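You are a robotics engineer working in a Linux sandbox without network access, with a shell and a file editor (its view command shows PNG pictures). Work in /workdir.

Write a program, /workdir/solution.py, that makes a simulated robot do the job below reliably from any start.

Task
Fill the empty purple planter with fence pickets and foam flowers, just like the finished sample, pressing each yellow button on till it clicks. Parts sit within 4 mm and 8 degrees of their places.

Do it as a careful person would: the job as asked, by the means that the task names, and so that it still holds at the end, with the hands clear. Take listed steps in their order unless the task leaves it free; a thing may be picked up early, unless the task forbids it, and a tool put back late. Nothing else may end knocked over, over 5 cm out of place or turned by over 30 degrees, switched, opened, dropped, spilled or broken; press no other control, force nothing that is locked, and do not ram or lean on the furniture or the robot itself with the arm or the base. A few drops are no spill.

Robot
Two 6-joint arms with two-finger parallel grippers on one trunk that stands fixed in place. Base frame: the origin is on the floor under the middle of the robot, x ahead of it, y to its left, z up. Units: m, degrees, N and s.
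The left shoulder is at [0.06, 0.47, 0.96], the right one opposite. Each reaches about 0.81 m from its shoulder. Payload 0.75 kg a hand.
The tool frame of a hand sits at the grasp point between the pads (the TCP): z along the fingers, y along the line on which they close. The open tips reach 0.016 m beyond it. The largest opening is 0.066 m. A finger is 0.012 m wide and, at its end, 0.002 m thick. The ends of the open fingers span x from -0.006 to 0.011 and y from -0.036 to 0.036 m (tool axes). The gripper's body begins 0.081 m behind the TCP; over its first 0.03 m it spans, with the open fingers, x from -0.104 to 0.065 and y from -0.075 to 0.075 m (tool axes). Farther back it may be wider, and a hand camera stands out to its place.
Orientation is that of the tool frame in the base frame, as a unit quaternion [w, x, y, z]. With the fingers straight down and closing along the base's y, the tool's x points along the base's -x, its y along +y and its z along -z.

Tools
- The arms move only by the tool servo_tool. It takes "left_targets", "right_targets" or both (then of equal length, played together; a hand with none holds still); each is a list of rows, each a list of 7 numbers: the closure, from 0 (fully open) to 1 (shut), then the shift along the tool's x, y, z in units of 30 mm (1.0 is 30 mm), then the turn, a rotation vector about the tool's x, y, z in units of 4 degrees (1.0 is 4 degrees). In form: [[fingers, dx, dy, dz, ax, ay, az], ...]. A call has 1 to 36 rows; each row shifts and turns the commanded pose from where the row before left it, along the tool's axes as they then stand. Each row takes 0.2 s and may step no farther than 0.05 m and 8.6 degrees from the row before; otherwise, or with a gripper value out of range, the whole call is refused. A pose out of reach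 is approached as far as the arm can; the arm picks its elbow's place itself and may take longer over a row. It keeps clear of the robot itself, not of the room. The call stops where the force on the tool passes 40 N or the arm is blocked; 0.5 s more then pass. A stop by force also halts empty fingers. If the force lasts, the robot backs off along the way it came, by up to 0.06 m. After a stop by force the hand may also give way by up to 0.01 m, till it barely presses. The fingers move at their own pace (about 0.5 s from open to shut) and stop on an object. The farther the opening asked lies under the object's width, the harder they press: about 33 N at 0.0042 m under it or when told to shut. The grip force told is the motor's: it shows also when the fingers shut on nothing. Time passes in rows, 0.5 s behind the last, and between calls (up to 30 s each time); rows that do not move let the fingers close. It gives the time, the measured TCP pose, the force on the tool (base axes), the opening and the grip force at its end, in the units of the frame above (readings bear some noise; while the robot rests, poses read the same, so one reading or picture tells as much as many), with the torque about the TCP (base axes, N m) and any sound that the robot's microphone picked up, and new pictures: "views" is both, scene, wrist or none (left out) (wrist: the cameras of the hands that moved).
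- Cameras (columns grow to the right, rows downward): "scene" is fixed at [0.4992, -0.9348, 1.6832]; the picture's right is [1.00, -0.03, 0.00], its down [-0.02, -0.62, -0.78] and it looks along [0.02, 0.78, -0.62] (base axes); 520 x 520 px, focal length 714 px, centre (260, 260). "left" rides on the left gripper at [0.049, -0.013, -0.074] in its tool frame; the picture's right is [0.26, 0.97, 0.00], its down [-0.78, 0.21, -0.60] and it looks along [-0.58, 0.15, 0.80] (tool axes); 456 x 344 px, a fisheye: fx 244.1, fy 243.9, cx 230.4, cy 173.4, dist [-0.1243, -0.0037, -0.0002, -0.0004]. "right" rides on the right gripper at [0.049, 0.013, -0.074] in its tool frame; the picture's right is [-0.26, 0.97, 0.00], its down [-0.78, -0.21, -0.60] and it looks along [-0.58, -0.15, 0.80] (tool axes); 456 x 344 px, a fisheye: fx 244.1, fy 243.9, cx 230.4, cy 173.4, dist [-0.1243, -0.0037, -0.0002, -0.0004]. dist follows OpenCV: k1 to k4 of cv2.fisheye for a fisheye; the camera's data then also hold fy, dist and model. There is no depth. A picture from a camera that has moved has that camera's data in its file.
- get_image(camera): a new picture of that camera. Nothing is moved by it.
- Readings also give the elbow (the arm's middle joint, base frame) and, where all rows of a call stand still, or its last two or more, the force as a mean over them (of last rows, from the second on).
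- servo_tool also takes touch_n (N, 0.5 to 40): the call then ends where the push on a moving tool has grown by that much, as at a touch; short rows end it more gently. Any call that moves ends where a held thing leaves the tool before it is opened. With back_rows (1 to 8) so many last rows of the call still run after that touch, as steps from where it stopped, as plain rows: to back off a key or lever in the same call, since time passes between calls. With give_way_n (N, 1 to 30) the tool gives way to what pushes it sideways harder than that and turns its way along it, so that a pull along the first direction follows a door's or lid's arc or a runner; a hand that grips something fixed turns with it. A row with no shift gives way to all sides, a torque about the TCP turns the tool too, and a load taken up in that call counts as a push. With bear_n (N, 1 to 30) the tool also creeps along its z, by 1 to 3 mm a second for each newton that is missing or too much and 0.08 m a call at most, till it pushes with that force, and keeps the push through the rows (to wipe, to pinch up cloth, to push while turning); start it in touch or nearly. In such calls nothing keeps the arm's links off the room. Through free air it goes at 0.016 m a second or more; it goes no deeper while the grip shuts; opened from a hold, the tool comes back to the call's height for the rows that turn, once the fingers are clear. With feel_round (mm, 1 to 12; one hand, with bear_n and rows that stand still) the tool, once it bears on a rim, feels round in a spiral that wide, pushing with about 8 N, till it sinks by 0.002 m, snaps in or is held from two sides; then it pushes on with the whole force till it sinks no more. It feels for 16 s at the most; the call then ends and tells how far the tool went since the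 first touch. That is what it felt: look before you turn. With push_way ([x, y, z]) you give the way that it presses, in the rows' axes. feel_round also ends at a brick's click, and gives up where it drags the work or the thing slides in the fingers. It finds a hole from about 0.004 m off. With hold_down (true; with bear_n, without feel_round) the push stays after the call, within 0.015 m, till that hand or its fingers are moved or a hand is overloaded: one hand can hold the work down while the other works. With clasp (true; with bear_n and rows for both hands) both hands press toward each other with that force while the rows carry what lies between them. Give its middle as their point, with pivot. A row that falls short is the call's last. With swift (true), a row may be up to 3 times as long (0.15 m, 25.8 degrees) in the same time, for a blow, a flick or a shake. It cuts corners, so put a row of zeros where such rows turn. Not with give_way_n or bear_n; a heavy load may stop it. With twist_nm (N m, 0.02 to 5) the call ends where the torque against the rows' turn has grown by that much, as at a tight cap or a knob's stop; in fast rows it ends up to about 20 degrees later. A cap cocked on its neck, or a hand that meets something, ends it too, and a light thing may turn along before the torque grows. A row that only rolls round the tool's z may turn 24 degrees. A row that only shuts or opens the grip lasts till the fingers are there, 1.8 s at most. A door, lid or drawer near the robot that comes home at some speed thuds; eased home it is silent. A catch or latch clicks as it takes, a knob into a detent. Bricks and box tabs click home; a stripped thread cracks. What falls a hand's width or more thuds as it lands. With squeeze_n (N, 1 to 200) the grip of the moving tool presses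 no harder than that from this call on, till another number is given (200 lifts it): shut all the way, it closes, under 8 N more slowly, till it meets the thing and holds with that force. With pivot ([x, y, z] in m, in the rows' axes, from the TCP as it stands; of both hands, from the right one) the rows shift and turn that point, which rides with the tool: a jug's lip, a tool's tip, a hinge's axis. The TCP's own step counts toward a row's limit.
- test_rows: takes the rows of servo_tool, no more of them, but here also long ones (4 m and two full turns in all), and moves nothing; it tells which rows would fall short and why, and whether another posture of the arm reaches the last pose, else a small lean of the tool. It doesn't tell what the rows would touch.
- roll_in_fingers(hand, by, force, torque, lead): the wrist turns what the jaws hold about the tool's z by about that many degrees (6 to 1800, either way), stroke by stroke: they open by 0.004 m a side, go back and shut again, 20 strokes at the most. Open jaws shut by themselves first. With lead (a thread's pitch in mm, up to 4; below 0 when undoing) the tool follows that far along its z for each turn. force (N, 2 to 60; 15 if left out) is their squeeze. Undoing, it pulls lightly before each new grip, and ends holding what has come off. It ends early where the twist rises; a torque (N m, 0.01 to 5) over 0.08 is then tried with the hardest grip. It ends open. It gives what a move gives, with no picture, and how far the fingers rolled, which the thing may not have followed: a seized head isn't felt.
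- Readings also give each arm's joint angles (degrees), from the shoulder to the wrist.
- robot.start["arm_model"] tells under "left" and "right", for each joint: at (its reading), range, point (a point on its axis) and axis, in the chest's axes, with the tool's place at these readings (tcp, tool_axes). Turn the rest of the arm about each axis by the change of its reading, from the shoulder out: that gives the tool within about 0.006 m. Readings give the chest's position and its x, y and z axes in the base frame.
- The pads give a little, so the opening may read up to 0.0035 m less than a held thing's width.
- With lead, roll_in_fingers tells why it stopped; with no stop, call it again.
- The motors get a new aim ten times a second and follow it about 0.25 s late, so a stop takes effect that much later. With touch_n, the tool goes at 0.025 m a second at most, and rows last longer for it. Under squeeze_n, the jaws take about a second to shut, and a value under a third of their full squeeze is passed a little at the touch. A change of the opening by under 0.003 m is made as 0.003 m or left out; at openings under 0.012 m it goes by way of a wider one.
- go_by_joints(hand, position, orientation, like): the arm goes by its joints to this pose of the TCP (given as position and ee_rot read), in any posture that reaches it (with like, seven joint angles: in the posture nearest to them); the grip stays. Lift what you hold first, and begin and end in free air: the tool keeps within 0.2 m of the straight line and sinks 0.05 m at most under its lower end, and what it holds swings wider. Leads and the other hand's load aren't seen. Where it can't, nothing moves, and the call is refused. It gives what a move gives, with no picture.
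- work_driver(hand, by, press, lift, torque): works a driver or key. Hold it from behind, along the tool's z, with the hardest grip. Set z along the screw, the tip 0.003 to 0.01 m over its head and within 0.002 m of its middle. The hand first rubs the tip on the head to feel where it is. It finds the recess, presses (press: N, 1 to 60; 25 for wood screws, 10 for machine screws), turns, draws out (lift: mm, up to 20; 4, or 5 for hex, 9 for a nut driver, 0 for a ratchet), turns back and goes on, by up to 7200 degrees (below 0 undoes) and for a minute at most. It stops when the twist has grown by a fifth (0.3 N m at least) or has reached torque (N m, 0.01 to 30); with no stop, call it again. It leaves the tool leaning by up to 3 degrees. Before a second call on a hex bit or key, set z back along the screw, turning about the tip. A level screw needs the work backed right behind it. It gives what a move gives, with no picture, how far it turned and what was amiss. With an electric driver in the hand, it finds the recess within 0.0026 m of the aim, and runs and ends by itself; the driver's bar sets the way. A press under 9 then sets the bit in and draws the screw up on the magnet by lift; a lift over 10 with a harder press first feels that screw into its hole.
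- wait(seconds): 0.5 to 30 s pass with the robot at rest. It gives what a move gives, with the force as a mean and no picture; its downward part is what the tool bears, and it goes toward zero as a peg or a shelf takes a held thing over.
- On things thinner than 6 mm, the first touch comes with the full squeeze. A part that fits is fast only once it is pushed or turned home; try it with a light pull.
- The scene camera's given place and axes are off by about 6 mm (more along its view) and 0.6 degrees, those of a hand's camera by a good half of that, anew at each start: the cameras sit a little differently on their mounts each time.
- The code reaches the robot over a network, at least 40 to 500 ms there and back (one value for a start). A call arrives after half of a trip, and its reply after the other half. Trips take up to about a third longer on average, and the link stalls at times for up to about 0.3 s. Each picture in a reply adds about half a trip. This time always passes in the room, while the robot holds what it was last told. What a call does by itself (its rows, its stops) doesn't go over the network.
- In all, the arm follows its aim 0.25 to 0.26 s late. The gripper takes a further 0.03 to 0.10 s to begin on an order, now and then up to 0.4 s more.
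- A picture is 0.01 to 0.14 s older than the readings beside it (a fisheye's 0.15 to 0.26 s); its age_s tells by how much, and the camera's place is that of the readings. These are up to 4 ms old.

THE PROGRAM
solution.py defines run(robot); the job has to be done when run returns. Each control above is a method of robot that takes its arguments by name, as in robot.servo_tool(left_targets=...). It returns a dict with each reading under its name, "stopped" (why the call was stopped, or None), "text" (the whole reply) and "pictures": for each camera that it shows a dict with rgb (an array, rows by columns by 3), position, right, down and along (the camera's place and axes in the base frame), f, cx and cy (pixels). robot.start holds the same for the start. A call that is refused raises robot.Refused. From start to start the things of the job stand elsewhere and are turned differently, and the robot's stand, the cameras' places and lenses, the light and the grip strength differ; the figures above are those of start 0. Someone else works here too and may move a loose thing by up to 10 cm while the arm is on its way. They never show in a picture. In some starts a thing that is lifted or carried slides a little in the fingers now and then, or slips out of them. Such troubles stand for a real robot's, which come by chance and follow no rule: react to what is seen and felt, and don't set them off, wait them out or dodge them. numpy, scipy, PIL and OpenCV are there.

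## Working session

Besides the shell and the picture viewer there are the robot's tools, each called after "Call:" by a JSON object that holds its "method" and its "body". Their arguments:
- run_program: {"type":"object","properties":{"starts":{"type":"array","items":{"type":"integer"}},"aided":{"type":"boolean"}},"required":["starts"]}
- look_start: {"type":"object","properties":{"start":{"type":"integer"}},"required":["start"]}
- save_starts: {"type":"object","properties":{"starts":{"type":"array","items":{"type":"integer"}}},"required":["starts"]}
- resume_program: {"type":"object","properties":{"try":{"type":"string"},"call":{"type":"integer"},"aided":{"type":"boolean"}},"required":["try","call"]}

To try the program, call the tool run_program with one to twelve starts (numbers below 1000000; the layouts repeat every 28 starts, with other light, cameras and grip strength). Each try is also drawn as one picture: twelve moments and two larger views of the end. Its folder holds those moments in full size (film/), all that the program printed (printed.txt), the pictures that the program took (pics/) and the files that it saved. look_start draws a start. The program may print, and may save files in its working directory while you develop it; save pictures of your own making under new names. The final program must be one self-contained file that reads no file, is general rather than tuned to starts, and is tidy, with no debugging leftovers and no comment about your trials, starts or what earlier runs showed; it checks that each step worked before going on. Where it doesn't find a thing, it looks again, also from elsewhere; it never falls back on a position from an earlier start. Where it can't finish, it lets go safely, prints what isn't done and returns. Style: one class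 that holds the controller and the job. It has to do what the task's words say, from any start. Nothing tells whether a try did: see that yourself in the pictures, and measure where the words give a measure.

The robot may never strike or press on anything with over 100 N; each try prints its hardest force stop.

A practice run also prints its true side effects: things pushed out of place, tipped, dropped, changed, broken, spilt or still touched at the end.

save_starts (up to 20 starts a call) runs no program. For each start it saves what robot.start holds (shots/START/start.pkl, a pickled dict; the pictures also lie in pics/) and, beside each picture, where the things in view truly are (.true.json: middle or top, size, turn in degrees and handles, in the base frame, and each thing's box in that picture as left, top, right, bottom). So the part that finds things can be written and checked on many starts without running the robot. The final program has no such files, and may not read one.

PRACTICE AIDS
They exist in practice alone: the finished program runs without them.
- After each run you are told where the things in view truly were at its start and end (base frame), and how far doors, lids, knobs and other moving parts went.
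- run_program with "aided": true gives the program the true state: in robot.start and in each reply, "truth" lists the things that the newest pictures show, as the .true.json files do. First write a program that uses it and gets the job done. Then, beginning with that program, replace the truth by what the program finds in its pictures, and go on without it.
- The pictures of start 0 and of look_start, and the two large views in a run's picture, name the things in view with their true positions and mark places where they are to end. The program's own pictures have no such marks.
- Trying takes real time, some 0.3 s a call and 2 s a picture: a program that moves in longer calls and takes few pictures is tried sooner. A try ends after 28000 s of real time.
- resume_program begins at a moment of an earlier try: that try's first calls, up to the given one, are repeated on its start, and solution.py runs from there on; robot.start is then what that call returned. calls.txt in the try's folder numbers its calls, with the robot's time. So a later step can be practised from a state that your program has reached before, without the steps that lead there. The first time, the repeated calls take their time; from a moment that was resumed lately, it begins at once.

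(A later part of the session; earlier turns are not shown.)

```bash
cd /workdir && cat src/00_head.py
```

```text
"""Fills the empty planter with pickets and flowers so that it matches the sample.

Lengths are in millimetres and angles in radians; poses are 4 x 4 matrices.
"""
from functools import lru_cache
from itertools import islice, permutations, product
from types import SimpleNamespace as Record

import cv2
import numpy as np
from scipy.ndimage import gaussian_filter1d
from scipy.spatial.transform import Rotation
import pickle, time, traceback  #DBG

DEG = np.pi / 180
UP = np.array([0.0, 0.0, 1.0])
HANDS = ("left", "right")

# The arms.
SHOULDERS = {"left": np.array([60.0, 470, 960]), "right": np.array([60.0, -470, 960])}
JOINT_SIGNS = {"left": np.array([-1, 1, 1, -1, 1, -1]), "right": np.ones(6)}
UPPER_ARM, ELBOW_KINK = np.hypot(300, 60), np.arctan2(60, 300)
FOREARM, WRIST_TO_TCP = 300.0, 199.7
JOINT_LOW = np.array([-150, -95, 29, -120, 18, -168]) * DEG
JOINT_HIGH = np.array([150, 67.5, 165, 120, 120, 168]) * DEG
FRICTION_LAG = np.array([0.18, 1.17, 0.5, 0.2, 0.3, 0.28]) * DEG
GRAVITY_SAG = np.array([0, -0.45, 0, 0, 0, 0]) * DEG
FULL_OPENING = 66.0

# The outline of a finger in the tool frame, with y counted from its gripping face.
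FINGER_TIP = np.array([[8.8, 0.66, 17.4], [-1.1, 0.17, 16.3]])
FINGER_FAR, FINGER_NEAR = np.array([-17.2, 4.5, -30]), np.array([13.9, 11.7, -8])
FINGER_ROOT = np.array([[x, y, -52] for x in (-25, 28) for y in (5, 30)])
PAD_X, TIP_Z = 3.9, 16.5

# The hand's bulky parts as boxes in the tool frame: the rail, two cameras and the wrist.
HAND_BOXES = np.array([[(-22, -75, -98), (22, 75, -70)], [(40, -23, -95), (66, 23, -66)],
                       [(-104, -25, -135), (-50, 25, -81)], [(-35, -35, -235), (35, 35, -98)]], float)
HAND_CORNERS = np.array([corner for box in HAND_BOXES for corner in product(*box.T)])

# The things of the job. A rack's frame is in the middle of its top, a part's at its foot.
TABLE = 760.0
SAFE_HEIGHT = TABLE + 158
RACKS = {
    "planter": Record(size=(180, 70, 36), colour="lavender", hole_y=-12, slot_y=24, hole_depth=24, slot_depth=24),
    "holder": Record(size=(190, 80, 22), colour="wood", hole_y=-22, slot_y=20, hole_depth=19, slot_depth=16),
}
HOLE_X, SLOT_X = (-55, 0, 55), (-67.5, -22.5, 22.5, 67.5)
LEAF = np.array([(6.1, -14.0), (10.4, -19.5), (13, -21.4), (24.9, -20.8), (17.8, -13.7), (15, -12.3)])
PICKETS = {"short picket": (100, "blue"), "tall picket": (125, "white")}
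STEMS = {"short stem": (73, "green"), "medium stem": (95, "green"), "tall stem": (120, "green")}
BLOSSOMS = {"red blossom": (8, "red"), "orange blossom": (8, "orange"), "pink blossom": (8, "pink")}
STICKS = {**PICKETS, **STEMS}
PARTS = {**STICKS, **BLOSSOMS, "button": (12, "yellow")}
PIN, BLOSSOM_WIDTH = 15, 42
WORK_AREA, MAP_STEP = ((150, 700), (-450, 680)), 2

# Colour classes: ranges of hue, saturation and value.
COLOURS = {
    "lavender": ((252, 312), (0.14, 0.7), (0.1, 2)),
    "wood": ((15, 42), (0.2, 0.9), (0.1, 2)),
    "green": ((52, 162), (0.16, 2), (0.04, 2)),
    "blue": ((198, 245), (0.14, 0.8), (0.1, 2)),
    "white": ((-175, 185), (-1, 0.34), (0.22, 2)),
    "red": ((-16, 9), (0.63, 2), (0.42, 2)),
    "orange": ((14, 37), (0.48, 2), (0.55, 2)),
    "pink": ((-46, -12), (0.33, 0.68), (0.58, 2)),
    "yellow": ((34, 68), (0.45, 2), (0.2, 2)),
    "dark": ((-175, 185), (-1, 2), (-1, 0.2)),
}


# ---------------------------------------------------------------- geometry

def unit(vectors):
    return vectors / np.maximum(np.linalg.norm(vectors, axis=-1, keepdims=True), 1e-12)


def spin(vector):
    return Rotation.from_rotvec(vector).as_matrix()


def about(axis, angles):
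    """Rotation matrices about the axis with that number."""
    angles = np.asarray(angles, float)
    first, second = (axis + 1) % 3, (axis + 2) % 3
    matrix = np.zeros(angles.shape + (3, 3))
    matrix[..., axis, axis] = 1
    matrix[..., first, first] = matrix[..., second, second] = np.cos(angles)
    matrix[..., second, first] = np.sin(angles)
    matrix[..., first, second] = -np.sin(angles)
    return matrix


def frame(rotation=np.eye(3), origin=(0, 0, 0)):
    origin = np.asarray(origin, float)
    pose = np.zeros(np.broadcast_shapes(rotation.shape[:-2], origin.shape[:-1]) + (4, 4))
    pose[..., :3, :3], pose[..., :3, 3], pose[..., 3, 3] = rotation, origin, 1
    return pose


def flat_pose(x, y, z, yaw):
    return frame(about(2, yaw), np.stack(np.broadcast_arrays(x, y, z), -1))


def invert(pose):
    rotation = np.swapaxes(pose[..., :3, :3], -1, -2)
    return frame(rotation, -np.einsum("...ij,...j->...i", rotation, pose[..., :3, 3]))


def apply(pose, points):
    return np.asarray(points, float) @ np.swapaxes(pose[..., :3, :3], -1, -2) + (
        pose[:3, 3] if pose.ndim == 2 else pose[..., None, :3, 3])


def shifted(pose, shift):
    return frame(pose[..., :3, :3], pose[..., :3, 3] + shift)


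def nudged(pose, twist):
    """The pose shifted and turned about its own origin, both along its parent's axes."""
    return frame(spin(twist[3:]) @ pose[:3, :3], pose[:3, 3] + twist[:3])


def twist_between(start, end):
    turn = Rotation.from_matrix(end[:3, :3] @ start[:3, :3].T).as_rotvec()
    return np.r_[end[:3, 3] - start[:3, 3], turn]


def yaw_of(pose):
    return np.arctan2(pose[1, 0], pose[0, 0])


def turned(pose, turn, pivot):
    """The pose turned about a point by a rotation vector (or by each of several)."""
    rotation = spin(turn)
    return frame(rotation, pivot - rotation @ pivot) @ pose


def tool_rotation(heading, tilt):
    """Fingers down, leaning by tilt toward heading, with the camera on the lower side."""
    return about(2, heading) @ about(1, -np.asarray(tilt, float)) @ np.diag([-1.0, 1, -1])


def spread(shift, turn, axes=np.eye(3), lever=(0, 0, 0)):
    """A pose's covariance from standard deviations (mm, degrees) along the given axes.

    The lever leads from the point that the pose turns about to its origin."""
    root = np.kron(np.eye(2), axes) * np.r_[np.ones(3) * shift, np.ones(3) * turn * DEG]
    root[:3] += np.cross(root[3:].T, lever).T
    return root @ root.T


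# ---------------------------------------------------------------- kinematics

PARKING = {"left": frame(tool_rotation(0.25, 0), (340, 545, 1080)), "right": frame(tool_rotation(-0.25, 0), (340, -545, 1080))}


def arm_chain(hand, joints):
    """The elbow, the wrist, the tool's pose and the six joint axes."""
    joints = np.asarray(joints, float)
    waist = about(2, joints[..., 0])
    elbow = SHOULDERS[hand] + (waist @ about(1, joints[..., 1] + ELBOW_KINK))[..., 2] * UPPER_ARM
    forearm = waist @ about(1, joints[..., 1] + joints[..., 2])
    wrist = elbow + forearm[..., 2] * FOREARM
    rolled = forearm @ about(2, joints[..., 3])
    tool = rolled @ about(1, joints[..., 4]) @ about(2, joints[..., 5])
    axes = [waist[..., 2], waist[..., 1], waist[..., 1], forearm[..., 2], rolled[..., 1], tool[..., 2]]
    return elbow, wrist, frame(tool, wrist + tool[..., 2] * WRIST_TO_TCP), axes


def tool_pose(hand, joints):
    return arm_chain(hand, joints)[2]


def joints_for(hand, pose):
    """The joint angles for a tool pose; out of reach the elbow comes out straight."""
    rotation = pose[..., :3, :3]
    x, y, z = np.moveaxis(pose[..., :3, 3] - rotation[..., 2] * WRIST_TO_TCP - SHOULDERS[hand], -1, 0)
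    waist, radius = np.arctan2(y, x), np.hypot(x, y)
    cosine = np.clip((radius ** 2 + z ** 2 - UPPER_ARM ** 2 - FOREARM ** 2) / (2 * UPPER_ARM * FOREARM), -1, 1)
    bend = np.arccos(cosine)
    lean = np.arctan2(radius, z) - np.arctan2(FOREARM * np.sin(bend), UPPER_ARM + FOREARM * cosine)
    rest = np.swapaxes(about(2, waist) @ about(1, lean + bend), -1, -2) @ rotation
    return np.stack([waist, lean - ELBOW_KINK, bend + ELBOW_KINK, np.arctan2(rest[..., 1, 2], rest[..., 0, 2]),
                     np.arccos(np.clip(rest[..., 2, 2], -1, 1)), np.arctan2(rest[..., 2, 1], -rest[..., 2, 0])], -1)


def arm_jacobian(hand, joints, point):
    """How a point that rides with the tool shifts and turns with each joint."""
    elbow, wrist, _, axes = arm_chain(hand, joints)
    pivots = np.array([SHOULDERS[hand], SHOULDERS[hand], elbow, wrist, wrist, wrist])
    return np.c_[np.cross(axes, point - pivots), axes].T


# ---------------------------------------------------------------- shapes

def ring(radius, z, centre=(0, 0), count=20):
    angles = np.arange(count) * 2 * np.pi / count
    return np.c_[centre[0] + radius * np.cos(angles), centre[1] + radius * np.sin(angles), np.full(count, z)]


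def lathe(*profile, centre=(0, 0)):
    return np.vstack([ring(radius, z, centre) for radius, z in profile])


def petal_centres():
    return ring(15, 0, count=6)[:, [1, 0]]


@lru_cache(None)
def pieces_of(kind, sunk=0):
    """The convex pieces of a thing, as corner points, without the part that is sunk in a rack."""
    if kind in RACKS:
        length, width, height = RACKS[kind].size
        return [np.array([(a * (length / 2 - x), b * (width / 2 - y), z) for a, b in product((-1, 1), repeat=2)
                          for x, y in ((0, 3), (0.9, 0.9), (3, 0)) for z in (0, -height)])]
    top = PARTS[kind][0]
    if kind in PICKETS:
        outline = [(-10, sunk), (10, sunk), (10, top - 11), (0, top), (-10, top - 11)]
        return [np.array([(x, y, z) for x, z in outline for y in (-2, 2)], float)]
    if kind in STEMS:
        collar = top - PIN
        return [lathe((4, sunk), (4, collar - 6.5)), lathe((4, collar - 6.5), (8, collar - 1), (8, collar)),
                lathe((2, collar), (2, top - 3), (0.8, top))]
    if kind in BLOSSOMS:
        return [lathe((8, 0), (8, top), centre=centre) for centre in petal_centres()] + [lathe((13, 0), (13, top))]
    return [lathe((7, 0), (8.5, 1.5), (8.5, 7.5), (7.3, 10), (5, 11.6), (2, top))]


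@lru_cache(None)
def markings_of(kind):
    """Outlines on a thing's top; they have its colour to their right when seen from above."""
    if kind in BLOSSOMS:
        arcs = [centre + 8 * np.c_[np.cos(angles), np.sin(angles)] for centre in petal_centres()
                for angles in [np.arctan2(*centre[::-1]) + np.linspace(96, -96, 11) * DEG]]
        return [ring(2.9, PARTS[kind][0]), np.c_[np.vstack(arcs), np.full(66, PARTS[kind][0])]]
    if kind not in RACKS:
        return []
    leaf, rack = np.c_[LEAF, np.zeros(len(LEAF))], RACKS[kind]
    slot = np.array([(-10.6, -2.6, 0), (10.6, -2.6, 0), (10.6, 2.6, 0), (-10.6, 2.6, 0)])
    leaves = [side + (x, 0, 0) for x in HOLE_X for side in (leaf, leaf[::-1] * (-1, 1, 1))]
    return ([ring(4.6, 0, (x, rack.hole_y)) for x in HOLE_X] + [slot + (x, rack.slot_y, 0) for x in SLOT_X]
            + (leaves if kind == "planter" else []))


def spins_of(kind):
    """The turns about its own axis after which a part looks the same."""
    count = 2 if kind in PICKETS else 6 if kind in BLOSSOMS else 24
    return frame(about(2, np.arange(count) * 2 * np.pi / count))


def lying_pose(kind, x, y, yaw):
    """The pose of a part on the table; a stick lies with its middle there and its top toward yaw."""
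    if kind not in STICKS:
        return flat_pose(x, y, TABLE, yaw)
    length = PARTS[kind][0]
    rise, height = (4 / (length - PIN), 4) if kind in STEMS else (0, 2)
    rotation = about(2, yaw + np.pi / 2) @ about(0, np.pi / 2 - rise)
    return frame(rotation, np.array([x, y, TABLE + height]) - rotation[:, 2] * (length / 2, length / 2, 0))


def is_upright(pose):
    return pose[2, 2] > 0.9


# ---------------------------------------------------------------- grasps and room for the hand

def grasp(heading, tilt, pad, height, width, cost):
    """A grasp in a part's frame that puts a point of the pads on the part's axis, at that height."""
    rotation = tool_rotation(heading * DEG, tilt * DEG)
    pad = np.array([pad[0], 0.0, pad[1]])
    return Record(pose=frame(rotation, height * UP - rotation @ pad), pad=pad, width=width,
                  opening=max(width + 13, 24 * (width == 8)), cost=cost + 1.2 * (tilt / 35) ** 2)


def tip_grasp(heading, tilt, lowest, width, cost=0.0):
    """A grasp with the very ends of the fingers, which reach down to that height."""
    sine, cosine = np.sin(tilt * DEG), np.cos(tilt * DEG)
    return grasp(heading, tilt, (PAD_X + 2 * sine, 12), lowest + 5.3 * cosine + (5.6 - 2 * sine) * sine, width, cost)


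@lru_cache(None)
def grasps_of(kind):
    top, grasps = PARTS[kind][0], []
    for tilt in (0, 10, 18, 25, 31, 36, 42, 48, 56):
        sine, cosine = np.sin(tilt * DEG), np.cos(tilt * DEG)
        seen = 48 / max(sine - 0.06 * cosine, 0.1)  # held any higher, the foot is out of the picture
        if kind in PICKETS:
            grasps += [grasp(0, tilt, (PAD_X, 9), min(top - 22, seen), 4, 1.0),
                       grasp(90, tilt, (PAD_X, 9), min(top - 25, seen), 20, 0.0)]
        elif kind in STEMS:
            grasps.append(tip_grasp(0, tilt, top - PIN + 1.5, 4))
            height = min(top - PIN - (12 + 8 * cosine + 2.7 * sine) / max(sine - 0.34 * cosine, 0.1), seen)
            if height > 42:  # the shaft, with the collar behind the fingers
                grasps.append(grasp(0, tilt, (PAD_X, 9), height, 8, 0.5))
        elif tilt < 45:
            grasps.append(tip_grasp(90, tilt, 1.2, BLOSSOM_WIDTH) if kind in BLOSSOMS else tip_grasp(0, tilt, 2.0, 17))
    if kind in STICKS:  # for a stick that lies on the table
        heading, width, height = (90, 20, 56) if kind in PICKETS else (0, 8, min(56, top - PIN - 33))
        grasps += [grasp(heading, tilt, (1, 14.5), height, width, 3.0) if height > 35
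                   else tip_grasp(0, tilt, top - PIN + 1.5, 4, 3.0) for tilt in (56, 64)]
        grasps.append(grasp(heading, 90, (PAD_X, 15), top / 2 - 6, width, 0.0))
    return grasps


def bulk_of(kind, pose):
    """Balls (x, y, z, radius) that fill a part and whatever it overhangs."""
    top = PARTS[kind][0]
    if kind in PICKETS:
        balls = [(x, 0, z, 3) for x in (-7, 0, 7) for z in np.arange(top - 3 - abs(x), 0, -12)]
    elif kind in STEMS:
        balls = [(0, 0, top - 2, 3)] + [(0, 0, z, 8) for z in np.arange(top - PIN - 4, 0, -11)]
    elif kind in BLOSSOMS:
        balls = [(x, y, z, 8) for x, y in petal_centres() for z in np.arange(2, TABLE - pose[2, 3], -14)]
    else:
        balls = [(0, 0, 4, 9)]
    balls = np.array(balls, float)
    return np.c_[apply(pose, balls[:, :3]), balls[:, 3]]


def gaps_to_hand(points, opening):
    """About how far points in the tool frame are from the hand."""
    x, y, z = np.moveaxis(points.astype(np.float32), -1, 0)
    back = np.maximum(17.5 - z, 0)
    excess = [abs(x - 3.6 + 0.045 * back) - np.minimum(5.3 + 0.295 * back, 27),
              abs(y) - opening / 2 - np.minimum(1.2 + 0.45 * back, 28), abs(z + 26) - 43.5]
    squares = sum(np.maximum(side, 0) ** 2 for side in excess)
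    for low, high in HAND_BOXES:
        excess = [np.maximum(abs(value - middle) - half, 0) for value, middle, half
                  in zip((x, y, z), (low + high) / 2, (high - low) / 2)]
        squares = np.minimum(squares, sum(side ** 2 for side in excess))
    return np.sqrt(squares)
< truncated lines 334-386 >
...rough these pixels meet a level plane."""
    offsets = (np.asarray(pixels, float) - view.centre) / view.focal
    reach = np.linalg.norm(offsets, axis=-1)
    if view.dist is None:
        angle = np.arctan(reach)
    else:
        table = np.linspace(0, 1.45, 300)
        angle = np.interp(reach, table * np.polyval([*view.dist[::-1], 1], table ** 2), table)
    rays = np.concatenate([unit(offsets) * np.sin(angle)[..., None], np.cos(angle)[..., None]], -1)
    rays = rays @ view.pose[:3, :3].T
    return view.pose[:3, 3] + rays * ((height - view.pose[2, 3]) / np.minimum(rays[..., 2:], -1e-3))


def in_picture(view, pixels, border=4):
    size = np.array(view.rgb.shape[1::-1])
    inside = np.all((pixels >= border) & (pixels < size - 1 - border), -1)
    if view.dist is not None:
        inside &= np.linalg.norm(pixels - view.centre, axis=-1) < 222 - border
    return inside


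def sample(image, pixels):
    """Interpolated picture values at an array of pixels."""
    flat = pixels.reshape(-1, 2).astype(np.float32)
    padded = np.resize(flat, (-(-len(flat) // 1000) * 1000, 2)).reshape(-1, 1000, 2)
    values = cv2.remap(image, padded, None, cv2.INTER_LINEAR, borderMode=cv2.BORDER_REPLICATE)
    return values.reshape(-1, *image.shape[2:])[:len(flat)].reshape(pixels.shape[:-1] + image.shape[2:])


def likeness(rgb, colour):
    """How well colours (0 to 255) belong to a class, from 0 to 1."""
    hsv = cv2.cvtColor(rgb.reshape(-1, 1, 3).astype(np.float32) / 255, cv2.COLOR_RGB2HSV).reshape(rgb.shape)
    hues, saturations, values = COLOURS[colour]
    middle = np.mean(hues)
    hue = (hsv[..., 0] - middle + 180) % 360 - 180 + middle
    score = 1
    for value, (low, high), soft in ((hue, hues, 8), (hsv[..., 1], saturations, 0.08), (hsv[..., 2], values, 0.08)):
        if high - low < 360:
            score = score * np.clip(0.5 + np.minimum(value - low, high - value) / soft, 0, 1)
    return (score * (1 - likeness(rgb, "lavender")) if colour == "white" else score).astype(np.float32)


def colour_map(view, colour):
    if colour not in view.maps:
        view.maps[colour] = likeness(cv2.GaussianBlur(view.rgb, (0, 0), 0.6), colour)
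    return view.maps[colour]


def walk(view, corners, spacing):
    """Points about evenly spaced in the picture along a closed outline, with their directions."""
    steps = np.roll(corners, -1, 0) - corners
    pixels = project(view, corners)
    lengths = np.minimum(np.linalg.norm(np.roll(pixels, -1, 0) - pixels, axis=1), 500) + 1e-6
    ends = np.cumsum(lengths)
    count = max(int(ends[-1] / spacing), 6)
    marks = (np.arange(count) + 0.5) * ends[-1] / count
    side = np.searchsorted(ends, marks)
    share = 1 - (ends[side] - marks) / lengths[side]
    return corners[side] + share[:, None] * steps[side], unit(steps[side])


def silhouettes(view, pieces):
    """The outlines of convex pieces as the camera sees them, clockwise in the picture."""
    outlines = []
    for corners in pieces:
        rays = unit(corners - view.pose[:3, 3])
        ahead = unit(rays.mean(0))
        right = unit(np.cross(ahead, (0.31, 0.83, 0.47)))
        flat = rays @ np.c_[right, np.cross(ahead, right)] / np.maximum(rays @ ahead, 0.05)[:, None]
        outlines.append(corners[cv2.convexHull(flat.astype(np.float32), returnPoints=False)[:, 0]])
    return outlines


def covered(view, outline, points, margin):
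    """Which points are seen within a convex outline that is widened by an angle."""
    rays = outline - view.pose[:3, 3]
    inward = unit(np.cross(rays, np.roll(rays, -1, 0)))
    return np.all(unit(points - view.pose[:3, 3]) @ inward.T > -margin, 1)


def finger_pieces(opening):
    corners = np.vstack([FINGER_TIP, FINGER_FAR, FINGER_NEAR, FINGER_ROOT]) + (0, opening / 2, 0)
    return [corners, corners * (1, -1, 1)]


def finger_edges(opening):
    """Points and directions along those edges of the fingers that the hand's camera sees sharply."""
    points, directions = [], []
    for side in (-1, 1):
        near_tip, far_tip, far, near = finger_pieces(opening)[0][:4] * (1, side, 1)
        for start, end, count in ((near_tip, far_tip, 4), (far_tip, far, 12), (near, near_tip, 10)):
            points.append(start + np.linspace(0.15, 0.85, count)[:, None] * (end - start))
            directions.append(np.tile(-side * unit(end - start), (count, 1)))
    return np.vstack(points), np.vstack(directions)


def at_foot(view, pose, points, directions):
    """Which points of a stick's outline lie across the end of its foot."""
    pixels, normals = edge_normals(view, points, directions)
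    outward = unit(project(view, points - pose[:3, 2]) - pixels)
    return (apply(invert(pose), points)[:, 2] < 0.1) & (np.sum(outward * normals, 1) > 0.7)


def edge_points(view, kind, pose, sunk=0, spacing=3.0):
    """Points and directions along a thing's edges; its own colour lies to their right.

    A stick may be sunk into a rack by some millimetres, a blossom between the fingers that squash it."""
    if kind == "fingers":
        points, directions = finger_edges(view.opening)
        return apply(pose, points), directions @ pose[:3, :3].T
    pieces = [piece[piece[:, 2] == 0] if kind in RACKS else piece for piece in pieces_of(kind, sunk)]
    outlines = [] if kind in BLOSSOMS else silhouettes(view, [apply(pose, piece) for piece in pieces])
    scale = (1 - sunk / BLOSSOM_WIDTH * (kind in BLOSSOMS), 1, 1)
    found = [walk(view, apply(pose, marking * scale), spacing) for marking in markings_of(kind)]
    for outline in outlines:
        points, directions = walk(view, outline, spacing / 3)
        free = np.arange(len(points)) % 3 == 0
        if kind in STICKS and not sunk:  # the short end of the foot tells much
            free |= at_foot(view, pose, points, directions)
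        for other in outlines:
            if other is not outline:
                free &= ~covered(view, other, points, 0.003)
        if sunk:  # the rim of a hole is no edge of the stick in it
            free &= apply(invert(pose), points)[:, 2] > sunk + 0.5
        if kind in RACKS:  # the two edges of a narrow side face can't be told apart
            pixels, normals = edge_normals(view, points, directions)
            side = np.sum((project(view, points - RACKS[kind].size[2] * UP) - pixels) * normals, 1)
            free &= (side < 0.5) | (side > 8)
        found.append((points[free], directions[free]))
    return [np.vstack(column) for column in zip(*found)]


def edge_normals(view, points, directions):
    """The pixels of edge points and the outward normals there."""
    pixels = project(view, points)
    along = unit(project(view, points + 0.1 * directions) - pixels)
    return pixels, along[:, ::-1] * (1, -1)


def find_edges(view, pixels, normals, kind, reach):
    """The offsets along the normals at which the colour ends, and whether such an edge was seen."""
    offsets = np.arange(-reach - 3, reach + 3.01, 0.5)
    line = pixels[:, None] + offsets[:, None] * normals[:, None]
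    across = normals[:, None, ::-1] * (0.8, -0.8)
    profile = sum(sample(view.rgb, line + side * across) for side in (-1, 0, 1)) / 3
    slope = np.linalg.norm(gaussian_filter1d(profile, 1.4, axis=1, order=1, mode="nearest"), axis=2)
    gain = np.clip(175 / (profile.max((1, 2), keepdims=True) + 1), 1, 2 if kind in PARTS else 1)  # for shadows
    own, brightness = likeness(profile * gain, colour_of(kind)), profile.sum(2) + 1
    inside, outside = np.maximum(own[:, :-12], own[:, 3:-9]), np.minimum(own[:, 12:], own[:, 9:-3])
    if kind in RACKS or kind in BLOSSOMS:  # a top ends at its darker side faces as well
        outside = outside * np.minimum(brightness[:, 10:-2] / brightness[:, 2:-10], 1) ** 4
    before, here, after = slope[:, 5:-7], slope[:, 6:-6], slope[:, 7:-5]
    score = np.sqrt(here) * inside * (1 - 0.7 * outside) * (here >= before) * (here >= after) * (here > 2.5)
    best = np.argmax(score * np.exp(-0.5 * (offsets[6:-6] / (1.2 * reach)) ** 2), 1)
    before, here, after, score = (value[np.arange(len(best)), best] for value in (before, here, after, score))
    fine = 0.25 * (before - after) / np.minimum(before - 2 * here + after, -1e-6)
    return offsets[6:-6][best] + np.clip(fine, -0.25, 0.25), score > 0.7


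def colour_of(kind):
    return "dark" if kind == "fingers" else RACKS[kind].colour if kind in RACKS else PARTS[kind][1]


def hidden(view, points, screens):
    """Which points lie behind one of the screens, which are the outlines of other things."""
    found = np.zeros(len(points), bool)
    distances = np.linalg.norm(points - view.pose[:3, 3], axis=1)
    for outline in screens:
        behind = distances > np.linalg.norm(outline - view.pose[:3, 3], axis=1).min()
        behind &= points[:, 2] < outline[:, 2].max() - 0.5
        if behind.any():
            found |= behind & covered(view, outline, points, 2 / view.focal[0])
    return found


def best_shift(view, kind, pose, shifts, screens=(), sunk=0):
    """Shifts a thing so that its edges lie best on its colour's borders.

    The score is the mean contrast there; the weight grows with the length of the edges in view."""
    points, directions = edge_points(view, kind, pose, sunk, spacing=4.0)
    every = 1 + len(points) // 150
    points, directions = points[::every], directions[::every]
    if not len(points):
        return Record(pose=pose, score=0.0, weight=0)
    _, normals = edge_normals(view, points, directions)
    pixels = project(view, points + shifts[:, None])
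    image, reach = colour_map(view, colour_of(kind)), 2.0 if view.camera in HANDS else 1.4
    contrast = sample(image, pixels - reach * normals) - sample(image, pixels + reach * normals)
    counted = in_picture(view, pixels) & ~hidden(view, points, screens)
    scores = np.sum(contrast * counted, 1) / (0.8 * counted.sum(1) + 0.2 * len(points))
    best = np.argmax(scores - 1e-3 * np.linalg.norm(shifts, axis=1))
    return Record(pose=shifted(pose, shifts[best]), score=scores[best], weight=every * counted[best].sum())


@lru_cache(50)
def grid(*spans, step):
    """Shifts that fill a box with these half widths."""
    return np.array(list(product(*[np.arange(-(span // step), span // step + 1) * step for span in spans])), float)


def fit_edges(view, kind, pose, prior, screens=(), sunk=0, reaches=(5, 3, 2), expected=None):
    """Lays a thing's edges on those in the picture; prior is the covariance of the expected pose."""
    expected = pose if expected is None else expected
    stiffness = np.linalg.inv(prior)
    result = Record(pose=pose, information=np.zeros((6, 6)), count=0, share=0.0, foot=0.0)
    for reach in reaches:
        points, directions = edge_points(view, kind, pose, sunk)
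        pixels, normals = edge_normals(view, points, directions)
        free = in_picture(view, pixels) & ~hidden(view, points, screens)
        free &= np.maximum(*sample(view.rgb, pixels + 3 * normals * [[[1]], [[-1]]]).max(2)) > 32  # not in the dark
        if free.sum() < 6:
            break
        local, pixels, normals = apply(invert(pose), points[free]), pixels[free], normals[free]
        foot = at_foot(view, pose, points[free], directions[free])
        offsets, seen = find_edges(view, pixels, normals, kind, reach)
        targets = pixels + offsets[:, None] * normals
        for scale in (reach, reach * 0.6, reach * 0.45):
            points = apply(pose, local)
            pixels = project(view, points)
            errors = np.sum((targets - pixels) * normals, 1)
            slopes = np.sum((project(view, points + 0.01 * np.eye(3)[:, None]) - pixels) * normals, 2).T / 0.01
            jacobian = np.c_[slopes, np.cross(points - pose[:3, 3], slopes)]
            weighted = jacobian.T * seen / (1 + (errors / scale) ** 2) ** 2 / 0.7 ** 2
            information = weighted @ jacobian
            step = np.linalg.solve(information + stiffness, weighted @ errors - stiffness @ twist_between(expected, pose))
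            pose = nudged(pose, step)
        matched = seen & (abs(errors) < 1.0)
        result = Record(pose=pose, information=information, count=len(local), share=matched.mean(),
                        foot=matched[foot].sum() / max(foot.sum(), 3))
        result.dbg = (targets, seen, matched, errors)  #DBG
    return result


def plan_view(views, screens, colour, height):
    """Points that cover the work area at a height, and how much of a colour the views show there."""
    x, y = np.meshgrid(np.arange(*WORK_AREA[0], MAP_STEP), np.arange(*WORK_AREA[1], MAP_STEP), indexing="ij")
    points = np.c_[x.ravel(), y.ravel(), np.full(x.size, height)]
    total, weights = np.zeros(x.size, np.float32), np.zeros(x.size, np.float32)
    for view, outlines in zip(views, screens):
        pixels, blocked = project(view, points), np.zeros(view.rgb.shape[:2], np.float32)
        for outline in outlines:
            cv2.fillPoly(blocked, [np.int32(project(view, walk(view, outline, 4)[0]))], 1)
        rays = view.pose[:3, 3] - points
        distances = np.linalg.norm(rays, axis=1)
        weight = np.minimum(view.focal[0] / distances * (np.maximum(rays[:, 2], 0) / distances) ** 1.5, 1) ** 2
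        weight *= in_picture(view, pixels) * (1 - sample(blocked, pixels))
        total += weight * sample(colour_map(view, colour), pixels)
        weights += weight
    return points, (total / (weights + 0.005)).reshape(x.shape)


def sightings(views, screens, kind, least):
    """Yields x, y, yaw and score of patches that have a thing's colour and outline, the best first."""
    if kind in RACKS:
        length, width, height = RACKS[kind].size
        core, margin, strictness = (length / 2 - 8, width / 2 - 8, 5), 11, 0.7
    elif kind in STICKS:
        height, radius = 4, 7 if kind in PICKETS else 3
        core, margin, strictness = (PARTS[kind][0] / 2 - radius - 3, 0, radius), 6.5, 1.5
    else:
        height, core, margin, strictness = 7, (0, 0, 17 if kind in BLOSSOMS else 6), 9, 1.5
    points, image = plan_view(views, screens, colour_of(kind), TABLE + height)
    half = (np.hypot(*core[:2]) + core[2] + margin + 8) // MAP_STEP
    offsets = np.meshgrid(*[np.arange(-half, half + 1) * MAP_STEP] * 2, indexing="ij")
    yaws, responses = np.arange(0, np.pi, 6 * DEG if core[0] else np.pi), []
    for yaw in yaws:
        along, across = abs(np.tensordot(about(2, -yaw)[:2, :2], offsets, 1))
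        distance = np.hypot(np.maximum(along - core[0], 0), np.maximum(across - core[1], 0)) - core[2]
        inside, around = distance <= 0, (distance > margin) & (distance < margin + 6)
        responses.append(cv2.filter2D(image, -1, np.float32(inside / inside.sum() - strictness * around / around.sum())))
    scores, yaws = np.max(responses, 0).ravel(), yaws[np.argmax(responses, 0)].ravel()
    while scores.max() > least:
        best = np.argmax(scores)
        yield *points[best, :2], yaws[best], scores[best]
        scores[np.linalg.norm(points - points[best], axis=1) < max(16, 0.8 * core[0] + 1.5 * core[2])] = -1
```

```bash
cd /workdir && sed -n 334,388p src/00_head.py; cat src/10_class.py src/20_motion.py
```

```text
def hand_points(opening):
    """Points on the lower side of the hand, in the tool frame."""
    fingers = [(x, side * (opening / 2 + 1.2 + 0.45 * back), 17.3 - back) for back in (0, 8, 17, 27, 38)
               for x in (9 + 0.25 * back, -1.5 - 0.34 * back) for side in (-1, 1)]
    return np.vstack([fingers, HAND_CORNERS, [(x, y, -70) for x in (-22, 22) for y in (-38, 38)]])


def gaps_to_rack(points, kind, pose):
    local = apply(invert(pose), points)
    excess = np.concatenate([abs(local[..., :2]) - np.array(RACKS[kind].size[:2]) / 2, local[..., 2:]], -1)
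    return np.linalg.norm(np.maximum(excess, 0), axis=-1)


def crowding(gaps):
    return np.where(gaps < 1.5, np.inf, 6 * (np.maximum(12 - gaps, 0) / 10) ** 2)


def posture_cost(joints):
    """How awkward a posture is: a stretched elbow reads forces badly, a straight wrist turns over."""
    angles = np.moveaxis(joints / DEG, -1, 0)
    cost = (3 * (np.maximum(50 - angles[2], 0) / 20) ** 2 + 1.5 * (np.maximum(38 - angles[4], 0) / 15) ** 2
            + 0.5 * (angles[3] / 90) ** 2 + 0.6 * (angles[5] / 150) ** 4)
    return np.where(np.all((joints > JOINT_LOW) & (joints < JOINT_HIGH), -1), cost, np.inf)


def within_reach(hand, pose, pivot):
    """The tool pose, leant toward the shoulder about a point as far as it takes to reach it."""
    axis = unit(np.cross(pivot - SHOULDERS[hand], UP))
    poses = turned(pose, np.arange(0, 60, 0.5)[:, None] * DEG * axis, pivot)
    return poses[np.argmax(joints_for(hand, poses)[:, 2] > JOINT_LOW[2])]


# ---------------------------------------------------------------- pictures

def pixels_of(view, points):
    """The pixels of points given in the camera's frame."""
    radius = np.maximum(np.hypot(points[..., 0], points[..., 1]), 1e-9)
    angle = np.arctan2(radius, points[..., 2])
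    if view.dist is None:
        reach = np.tan(np.minimum(angle, 1.4))
    else:
        reach = np.where(angle < 1.4, angle * np.polyval([*view.dist[::-1], 1], angle ** 2), 3)
    return view.centre + view.focal * points[..., :2] * (reach / radius)[..., None]


def project(view, points):
    return pixels_of(view, (points - view.pose[:3, 3]) @ view.pose[:3, :3])


def on_plane(view, pixels, height):
    """Where the rays through these pixels meet a level plane."""
    offsets = (np.asarray(pixels, float) - view.centre) / view.focal
    reach = np.linalg.norm(offsets, axis=-1)


class Setback(Exception):
    """A step didn't work; the job goes on from what is seen then."""


class PlanterJob:
    """The controller and the job."""

    # Where the estimated quantities sit in the state vector.
    OFFSETS = {"left": slice(0, 6), "right": slice(6, 12)}
    PLAY = {"left": slice(12, 18), "right": slice(18, 24)}
    MOUNT = {"left": slice(24, 30), "right": slice(30, 36), "scene": slice(36, 42)}
    PLACE = {"planter": slice(42, 45), "holder": slice(45, 48), "sample": slice(48, 51)}
    PLAY_SPREAD = np.array([0.04, 0.06, 0.06, 0.12, 0.12, 0.12]) * DEG

    def __init__(self, robot):
        self.robot = robot
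        self.state = np.zeros(51)
        self.cov = np.diag(np.r_[np.full(12, 2 * DEG), self.PLAY_SPREAD, self.PLAY_SPREAD,
                                 [4.0] * 3, [0.35 * DEG] * 3, [4.0] * 3, [0.35 * DEG] * 3,
                                 [8.0] * 3, [0.7 * DEG] * 3, [60, 60, 1] * 3] ** 2)
        self.racks, self.arms, self.parts, self.goals, self.ghosts = {}, {}, [], [], []
        self.log = []  #DBG
        self.clock = 0  #DBG
        for hand in HANDS:
            pose = self.read_pose(robot.start, hand)
            mount = invert(pose) @ self.given_pose(robot.start["pictures"][hand])
            self.arms[hand] = Record(joints=None, command=pose, mount=mount, closure=0.0, held=None, grasp=None, sighted=False,
                                     bias=GRAVITY_SAG, middle=GRAVITY_SAG, sense=np.zeros(6), parked=False)
        self.absorb_readings(robot.start)

    def say(self, *words):  #DBG
        with open("dbg.txt", "a") as out:  #DBG
            print("%.0f" % self.clock, *[np.round(w, 2) if isinstance(w, (np.ndarray, float)) else w for w in words], file=out)  #DBG

    # ------------------------------------------------------------ readings

    @staticmethod
    def read_pose(reply, hand):
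        rotation = Rotation.from_quat(np.roll(reply[hand + "_ee_rot"], -1)).as_matrix()
        return frame(rotation, np.array(reply[hand + "_position"]) * 1000)

    @staticmethod
    def given_pose(picture):
        left, _, right = np.linalg.svd(np.array([picture["right"], picture["down"], picture["along"]], float).T)
        return frame(left @ right, np.array(picture["position"]) * 1000)

    def absorb_readings(self, reply):
        """Takes over a reply's readings; the play of a joint that has moved is unknown again."""
        self.clock = reply["t"]  #DBG
        for hand, arm in self.arms.items():
            joints = np.delete(reply[hand + "_joint angles"], 2) * DEG * JOINT_SIGNS[hand]
            pose = tool_pose(hand, joints)
            weights = np.r_[[10.0] * 3, [1e3] * 3]
            system = np.vstack([arm_jacobian(hand, joints, pose[:3, 3]) * weights[:, None], np.eye(6) * 2e3])
            misfit = np.r_[twist_between(pose, self.read_pose(reply, hand)) * weights, np.zeros(6)]
            joints = joints + np.linalg.lstsq(system, misfit, rcond=None)[0]
            if arm.joints is not None:
                play, kept = self.PLAY[hand], np.exp(-abs(joints - arm.joints) / (3 * DEG))
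                self.state[play] *= kept
                self.cov[play] *= kept[:, None]
                self.cov[:, play] *= kept
                self.cov[play, play] += np.diag((1 - kept ** 2) * self.PLAY_SPREAD ** 2)
            arm.joints, arm.opening = joints, reply[hand + "_opening"] * 1000
            arm.force = np.array(reply.get(hand + "_mean force", reply[hand + "_force"]))

    def joint_errors(self, hand):
        return self.state[self.OFFSETS[hand]] + self.state[self.PLAY[hand]]

    def true_joints(self, hand):
        return self.arms[hand].joints + self.joint_errors(hand)

    def tool(self, hand):
        return tool_pose(hand, self.true_joints(hand))

    def pose_of(self, thing):
        """A rack's or part's pose in the base frame; a part rides with its hand, rack or stem."""
        if thing.kind in RACKS:
            x, y, yaw = self.state[thing.place]
            return flat_pose(x, y, TABLE + RACKS[thing.kind].size[2], yaw)
        return self.carrier_pose(thing.carrier) @ thing.pose

    def carrier_pose(self, carrier):
        return np.eye(4) if carrier is None else self.tool(carrier) if carrier in HANDS else self.pose_of(carrier)

    def set_pose(self, part, pose, carrier):
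        part.carrier, part.pose = carrier, invert(self.carrier_pose(carrier)) @ pose

    # ------------------------------------------------------------ calibration

    def make_view(self, camera, picture):
        view = Record(camera=camera, rgb=picture["rgb"].astype(np.float32), maps={}, tracked={},
                      given=self.given_pose(picture),
                      focal=np.array([picture["f"], picture.get("fy", picture["f"])]),
                      centre=np.array([picture["cx"], picture["cy"]]),
                      dist=picture["dist"] if picture.get("model") == "fisheye" else None)
        if camera in HANDS:
            view.joints, view.opening = self.arms[camera].joints, self.arms[camera].opening
        self.place_camera(view)
        return view

    def place_camera(self, view):
        correction = self.state[self.MOUNT[view.camera]]
        if view.camera in HANDS:
            view.tool = tool_pose(view.camera, view.joints + self.joint_errors(view.camera))
            view.pose = view.tool @ nudged(self.arms[view.camera].mount, correction)
            view.fingers = silhouettes(view, [apply(view.tool, piece) for piece in finger_pieces(view.opening)])
        else:
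            view.tool, view.pose, view.fingers = np.eye(4), nudged(view.given, correction), []

    def sensitivity(self, view, rack):
        """A rack's pose (or with None the fingers') and how it seems to move with the state."""
        pose = view.tool if rack is None else self.pose_of(rack)
        axes, lever = view.tool[:3, :3], pose[:3, 3] - view.pose[:3, 3]
        jacobian = np.zeros((6, len(self.state)))
        jacobian[:, self.MOUNT[view.camera]] = -np.block([[axes, np.cross(axes.T, lever).T], [0 * axes, axes]])
        if rack is not None:
            jacobian[:, rack.place] = np.eye(6)[:, [0, 1, 5]]
            if view.camera in HANDS:
                joints = view.joints + self.joint_errors(view.camera)
                moves = -arm_jacobian(view.camera, joints, pose[:3, 3])
                jacobian[:, self.OFFSETS[view.camera]] = jacobian[:, self.PLAY[view.camera]] = moves
        return pose, jacobian

    def learn(self, view, rack, fit, prior):
        """An iterated Kalman update by a fitted pose; False if that contradicts what is known."""
        seen, axes, before = invert(view.pose) @ fit.pose, view.pose[:3, :3], self.state.copy()
        noise = np.linalg.inv(fit.information + np.linalg.inv(prior) / 4) + spread(0.15, 0.08)
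        distance = np.linalg.norm(seen[:3, 3])
        noise[:3, :3] += np.outer(axes @ seen[:3, 3], axes @ seen[:3, 3]) * (0.0015 + 6e-6 * distance) ** 2
        for _ in range(4):
            pose, jacobian = self.sensitivity(view, rack)
            surprise = twist_between(pose, view.pose @ seen) + jacobian @ (self.state - before)
            inverse = np.linalg.inv(jacobian @ self.cov @ jacobian.T + noise)
            gain = self.cov @ jacobian.T @ inverse
            self.state = before + gain @ surprise
            self.place_camera(view)
        fit.chi, fit.surprise = surprise @ inverse @ surprise, surprise  #DBG
        if surprise @ inverse @ surprise > 45:
            self.state = before
            self.place_camera(view)
            return False
        self.cov -= gain @ jacobian @ self.cov
        self.cov = (self.cov + self.cov.T) / 2
        return True

    def loosen(self, rack, shift, turn):
        """Allows for a rack having moved by about that many millimetres and degrees."""
        self.cov[rack.place, rack.place] += np.diag([shift, shift, turn * DEG]) ** 2

    def expectation(self, view, rack):
        """A rack's expected pose and a generous covariance for fitting it."""
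        pose, jacobian = self.sensitivity(view, rack)
        return pose, 4 * jacobian @ self.cov @ jacobian.T + spread(2, 1)

    def calibrate_mount(self, view):
        """Finds where a hand's camera truly sits from the fingers in its picture."""
        pose, prior = self.expectation(view, None)
        start = best_shift(view, "fingers", pose, grid(9, 9, 9, step=1) @ pose[:3, :3].T).pose
        fit = fit_edges(view, "fingers", start, prior, expected=pose)
        return fit.share > 0.6 and self.learn(view, None, fit, prior)

    def screens(self, view, *left_out, racks=False):
        """The outlines of the things that may hide something else in a view."""
        things = [part for part in self.parts if part.pose is not None] + racks * list(self.racks.values())
        pieces = []
        for thing in things:
            if not any(thing is other for other in left_out):
                pose = self.pose_of(thing)
                pieces += [apply(pose, piece) for piece in pieces_of(thing.kind, getattr(thing, "sunk", 0))]
        pieces = [piece for piece in pieces if in_picture(view, project(view, piece), -30).any()]
        return silhouettes(view, pieces) + view.fingers

    def track(self, view, rack):
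        """Refines the calibration and a rack's place; None if the view shows too little of the rack."""
        pose, prior = self.expectation(view, rack)
        corners = apply(pose, pieces_of(rack.kind)[0])
        ray = pose[:3, 3] - view.pose[:3, 3]
        if in_picture(view, project(view, corners)).mean() < 0.2 or -unit(ray)[2] < 0.38:
            return None
        if np.trace(prior[:3, :3]) > 22 ** 2:
            return False
        fit = fit_edges(view, rack.kind, pose, prior, self.screens(view), reaches=(7, 4, 3, 2))
        self.last_fit = fit  #DBG
        if fit.count < 40:
            return None
        if fit.share < (0.7 if self.goals or rack.name == "planter" else 0.58):  # unknown things hide edges
            return False
        if self.learn(view, rack, fit, prior):
            return True
        self.loosen(rack, 4, 2)
        return self.learn(view, rack, fit, prior)

    def rack_candidates(self, view, rack, near=None):
        """Fits a rack to each likely patch of its colour that is no other rack, the best fit first."""
        kind, prior = rack.kind, spread((20, 20, 20 if view.camera in HANDS else 8), (3, 3, 15))
        screens = self.screens(view, rack, *[part for part in self.parts if part.carrier not in HANDS], racks=True)
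        fits = []
        for x, y, yaw, _ in islice(sightings([view], [screens], kind, 0.25), 4):
            if near is not None and np.linalg.norm(near[:2] - (x, y)) > 170:
                continue
            flips = []
            for flip in (0, np.pi):
                tries = [best_shift(view, kind, flat_pose(x, y, TABLE + RACKS[kind].size[2], turn),
                                    grid(28, 20, 0, step=4) @ about(2, turn).T, screens)
                         for turn in yaw + flip + np.arange(-12, 13, 4) * DEG]
                start = max(tries, key=lambda found: found.score).pose
                flips.append(fit_edges(view, kind, start, prior, screens, reaches=(7, 5, 3, 2, 2)))
            fits.append(max(flips, key=lambda fit: fit.share))
            fits[-1].prior = prior
        for other in self.racks.values():
            if other is not rack:
                fits = [fit for fit in fits if gaps_to_rack(apply(fit.pose, grid(75, 25, 0, step=25) - 20 * UP),
                                                            other.kind, self.pose_of(other)).min() > 0]
        return sorted((fit for fit in fits if fit.count >= 50), key=lambda fit: -fit.share)

    def adopt(self, view, rack, fit):
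        """Takes a fit for a rack, wherever that was believed to be."""
        state, cov = self.state.copy(), self.cov.copy()
        self.state[rack.place] = *fit.pose[:2, 3], yaw_of(fit.pose)
        self.cov[rack.place] = self.cov[:, rack.place] = 0
        self.loosen(rack, 60, 30)
        if self.learn(view, rack, fit, fit.prior):
            return True
        self.state, self.cov = state, cov
        self.place_camera(view)
        return False

    def refind(self, view, rack):
        """Looks for a rack around the place where it was expected."""
        pose = self.pose_of(rack)
        fits = [fit for fit in self.rack_candidates(view, rack, pose[:3, 3])
                if np.linalg.norm(fit.pose[:2, 3] - pose[:2, 3]) < 150 and fit.pose[:2, 0] @ pose[:2, 0] > 0.3]
        for fit in fits[:1]:
            if fit.share > 0.85 and self.learn(view, rack, fit, fit.prior):
                return True
            state = self.state.copy()
            self.state[rack.place] = *fit.pose[:2, 3], yaw_of(fit.pose)
            screens = self.screens(view)
            self.state = state
            again = fit_edges(view, rack.kind, fit.pose, fit.prior, screens, reaches=(3, 2, 2))
            again.prior = fit.prior
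            self.say("  refind", fit.share, again.share, again.count, again.pose[:3, 3] - pose[:3, 3])  #DBG
            if again.share > 0.75 and again.count >= 40:
                return self.learn(view, rack, again, fit.prior) or self.adopt(view, rack, again)
        return False

    # ------------------------------------------------------------ motion

    def send(self, hand, commands=(), still=0, look=False, **options):
        """Plays commanded poses as rows, then rows at rest. Returns the reply."""
        arm, rows, before = self.arms[hand], [], self.arms[hand].joints
        for pose in commands:
            step = twist_between(np.eye(4), invert(arm.command) @ pose)
            count = int(max(np.linalg.norm(step[:3]) / 48, np.linalg.norm(step[3:]) / (8.3 * DEG))) + 1
            for share in np.arange(count) / count:
                shift = spin(step[3:] * share).T @ step[:3] / count
                rows.append([arm.closure, *shift / 30, *step[3:] / count / (4 * DEG)])
            arm.command = pose
        rows = np.array(rows + [[arm.closure] + [0] * 6] * (still + 2 * look), float).tolist()
        for first in range(0, len(rows), 36):
            views = "wrist" if look and first + 36 >= len(rows) else "none"
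            reply = self.robot.servo_tool(**{hand + "_targets": rows[first:first + 36]}, views=views, **options)
            self.absorb_readings(reply)
            self.log.append(dict(reply, hand=hand, command=arm.command, sense=arm.sense.copy(), options=options, state=self.state.copy()))  #DBG
            notes = [line for line in reply["text"].split("\n") if not line.startswith(("left_", "right_", "chest", "t:", "stops so", "left joints", "right joints"))]  #DBG
            if notes:  #DBG
                self.say("   >>", *notes)  #DBG
            if "commanded pose is now the measured" in reply["text"]:
                arm.command = tool_pose(hand, arm.joints)
                arm.sense = np.zeros(6)
            if reply["stopped"]:
                break
        # A joint that has moved trails its command by its friction, which tells the middle of its dead band.
        lead, moves = joints_for(hand, arm.command) - arm.joints, arm.joints - before
        trust = 0.75 * np.clip(abs(moves) / (0.13 * DEG) - 0.5, 0, 1) * (not reply["stopped"])
        arm.middle = arm.middle + trust * (lead - np.sign(moves) * FRICTION_LAG - arm.middle)
        arm.middle = np.clip(arm.middle, lead - FRICTION_LAG, lead + FRICTION_LAG)
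        return reply

    def follow(self, hand, path, learn=True, **options):
        """Moves through true joint angles, leading each joint by what its friction holds it back."""
        arm, errors = self.arms[hand], self.joint_errors(hand)
        reached, moved, commands = self.true_joints(hand), np.zeros(6, bool), []
        aim = joints_for(hand, arm.command)
        for joints in path:
            going = abs(joints - reached) > 0.04 * DEG
            arm.sense = np.where(going, np.sign(joints - reached), arm.sense)
            reached, moved = np.where(going, joints, reached), moved | going
            aim = np.where(going, joints - errors + arm.bias + arm.sense * FRICTION_LAG, aim)
            commands.append(tool_pose(hand, aim))
        reply = self.send(hand, commands, **options)
        if learn and not reply["stopped"]:
            bias = np.clip(aim - arm.joints - arm.sense * FRICTION_LAG, -2 * DEG, 2 * DEG)
            arm.bias = np.where(moved, arm.bias + 0.35 * (bias - arm.bias), arm.bias)
        return reply

    def straight(self, hand, start, end, step=25.0):
        """Joint angles along a straight move of the tool."""
        twist = twist_between(start, end)
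        count = int(max(np.linalg.norm(twist[:3]) / step, np.linalg.norm(twist[3:]) / (6 * DEG))) + 1
        return joints_for(hand, np.array([nudged(start, twist * (row + 1) / count) for row in range(count)]))

    def glide(self, hand, goal, step=25.0, **options):
        return self.follow(hand, self.straight(hand, self.tool(hand), goal, step), **options)

    def inch(self, hand, point, target, weights=(1, 1, 0.4), **options):
        """One small shift of the command that is meant to bring a point of the tool to a target.

        A joint follows its command only once that leads it by more than its friction."""
        arm, joints, here = self.arms[hand], self.true_joints(hand), apply(self.tool(hand), point)
        lead = joints_for(hand, arm.command) - arm.joints - arm.middle
        ahead, behind = np.maximum(FRICTION_LAG - lead, 0), np.minimum(-FRICTION_LAG - lead, 0)
        to_joints = np.linalg.inv(arm_jacobian(hand, arm.joints, arm.command[:3, 3]))[:, :3]
        to_point, best = arm_jacobian(hand, joints, here)[:3], target - here
        for span in (10, 2.5, 0.6):
            shifts = best + grid(5, 5, 5, step=1) * span / 5
            steps = shifts @ to_joints.T
            turns = steps - np.clip(steps, behind, ahead)
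            misses = here + turns @ to_point.T - target
            doubts = np.minimum(abs(turns), 0.1 * DEG) ** 2 @ np.sum(to_point[:2] ** 2, 0)
            costs = np.sum((misses * weights) ** 2, 1) + 0.3 * doubts + 0.002 * np.sum(shifts ** 2, 1)
            best = shifts[np.argmin(costs)]
        arm.sense = np.clip((lead + to_joints @ best) / FRICTION_LAG, -1, 1)
        return self.send(hand, [shifted(arm.command, best)], **options)

    def settle(self, hand, point, target, tolerance=0.4, tries=10, weights=(1, 1, 0.35)):
        """Inches on till a point of the tool is near its target; returns what is missing."""
        for attempt in range(tries + 1):
            miss = apply(self.tool(hand), point) - target
            if np.linalg.norm(miss * weights) < tolerance or attempt == tries:
                return miss
            self.inch(hand, point, target, weights)

    @staticmethod
    def swing(hand, start, end):
        """Joint angles along a move in which all joints turn evenly."""
        poses = tool_pose(hand, np.linspace(start, end, 9))
        twists = np.array([twist_between(*pair) for pair in zip(poses, poses[1:])])
        shift, turn = np.linalg.norm(twists.reshape(-1, 2, 3), axis=2).sum(0)
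        return np.linspace(start, end, int(max(shift / 32, turn / (6.5 * DEG), abs(end - start).max() / (9 * DEG))) + 2)[1:]

    def lowest_point(self, hand, tool):
        """The lowest point of the hand and of what it holds, with the tool at that pose."""
        arm = self.arms[hand]
        points = hand_points(arm.opening)
        if arm.held:
            points = np.vstack([points, apply(arm.held.pose, np.vstack(pieces_of(arm.held.kind)))])
        points = apply(tool, points)
        return points[np.argmin(points[:, 2])]

    def ascent(self, hand, pose):
        """Tool poses from this one straight up to the safe height, leaning where the reach ends."""
        pivot = pose[:3, 3] if self.arms[hand].held is None else (pose @ self.arms[hand].held.pose)[:3, 3]
        poses, rise = [within_reach(hand, pose, pivot)], 0.0
        while (missing := SAFE_HEIGHT - self.lowest_point(hand, poses[-1])[2]) > 1 and rise < 300:
            rise += min(missing, 12 + rise / 2, 28)
            poses.append(within_reach(hand, shifted(pose, rise * UP), pivot + rise * UP))
        return poses

    def travel(self, hand, goal):
        """Goes up to the safe height, across, and down to a tool pose."""
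        other = HANDS[hand == "left"]
        if not self.arms[other].parked and goal is not PARKING[hand]:
            self.travel(other, PARKING[other])
        self.arms[hand].parked = goal is PARKING[hand]
        for _ in range(3):
            up, down = (joints_for(hand, np.array(self.ascent(hand, pose))) for pose in (self.tool(hand), goal))
            across = [joints_for(hand, self.ascent(hand, tool_pose(hand, joints))[-1])
                      for joints in self.swing(hand, up[-1], down[-1])]
            if not self.follow(hand, [*up[1:], up[-1], *across, *down[::-1]], still=2)["stopped"]:
                return
            self.check_hold(hand)
        raise RuntimeError("the %s arm is blocked" % hand)

    def grip(self, hand, opening, **options):
        self.arms[hand].closure = float(np.clip(1 - opening / FULL_OPENING, 0, 1))
        return self.send(hand, still=4, **options)
```

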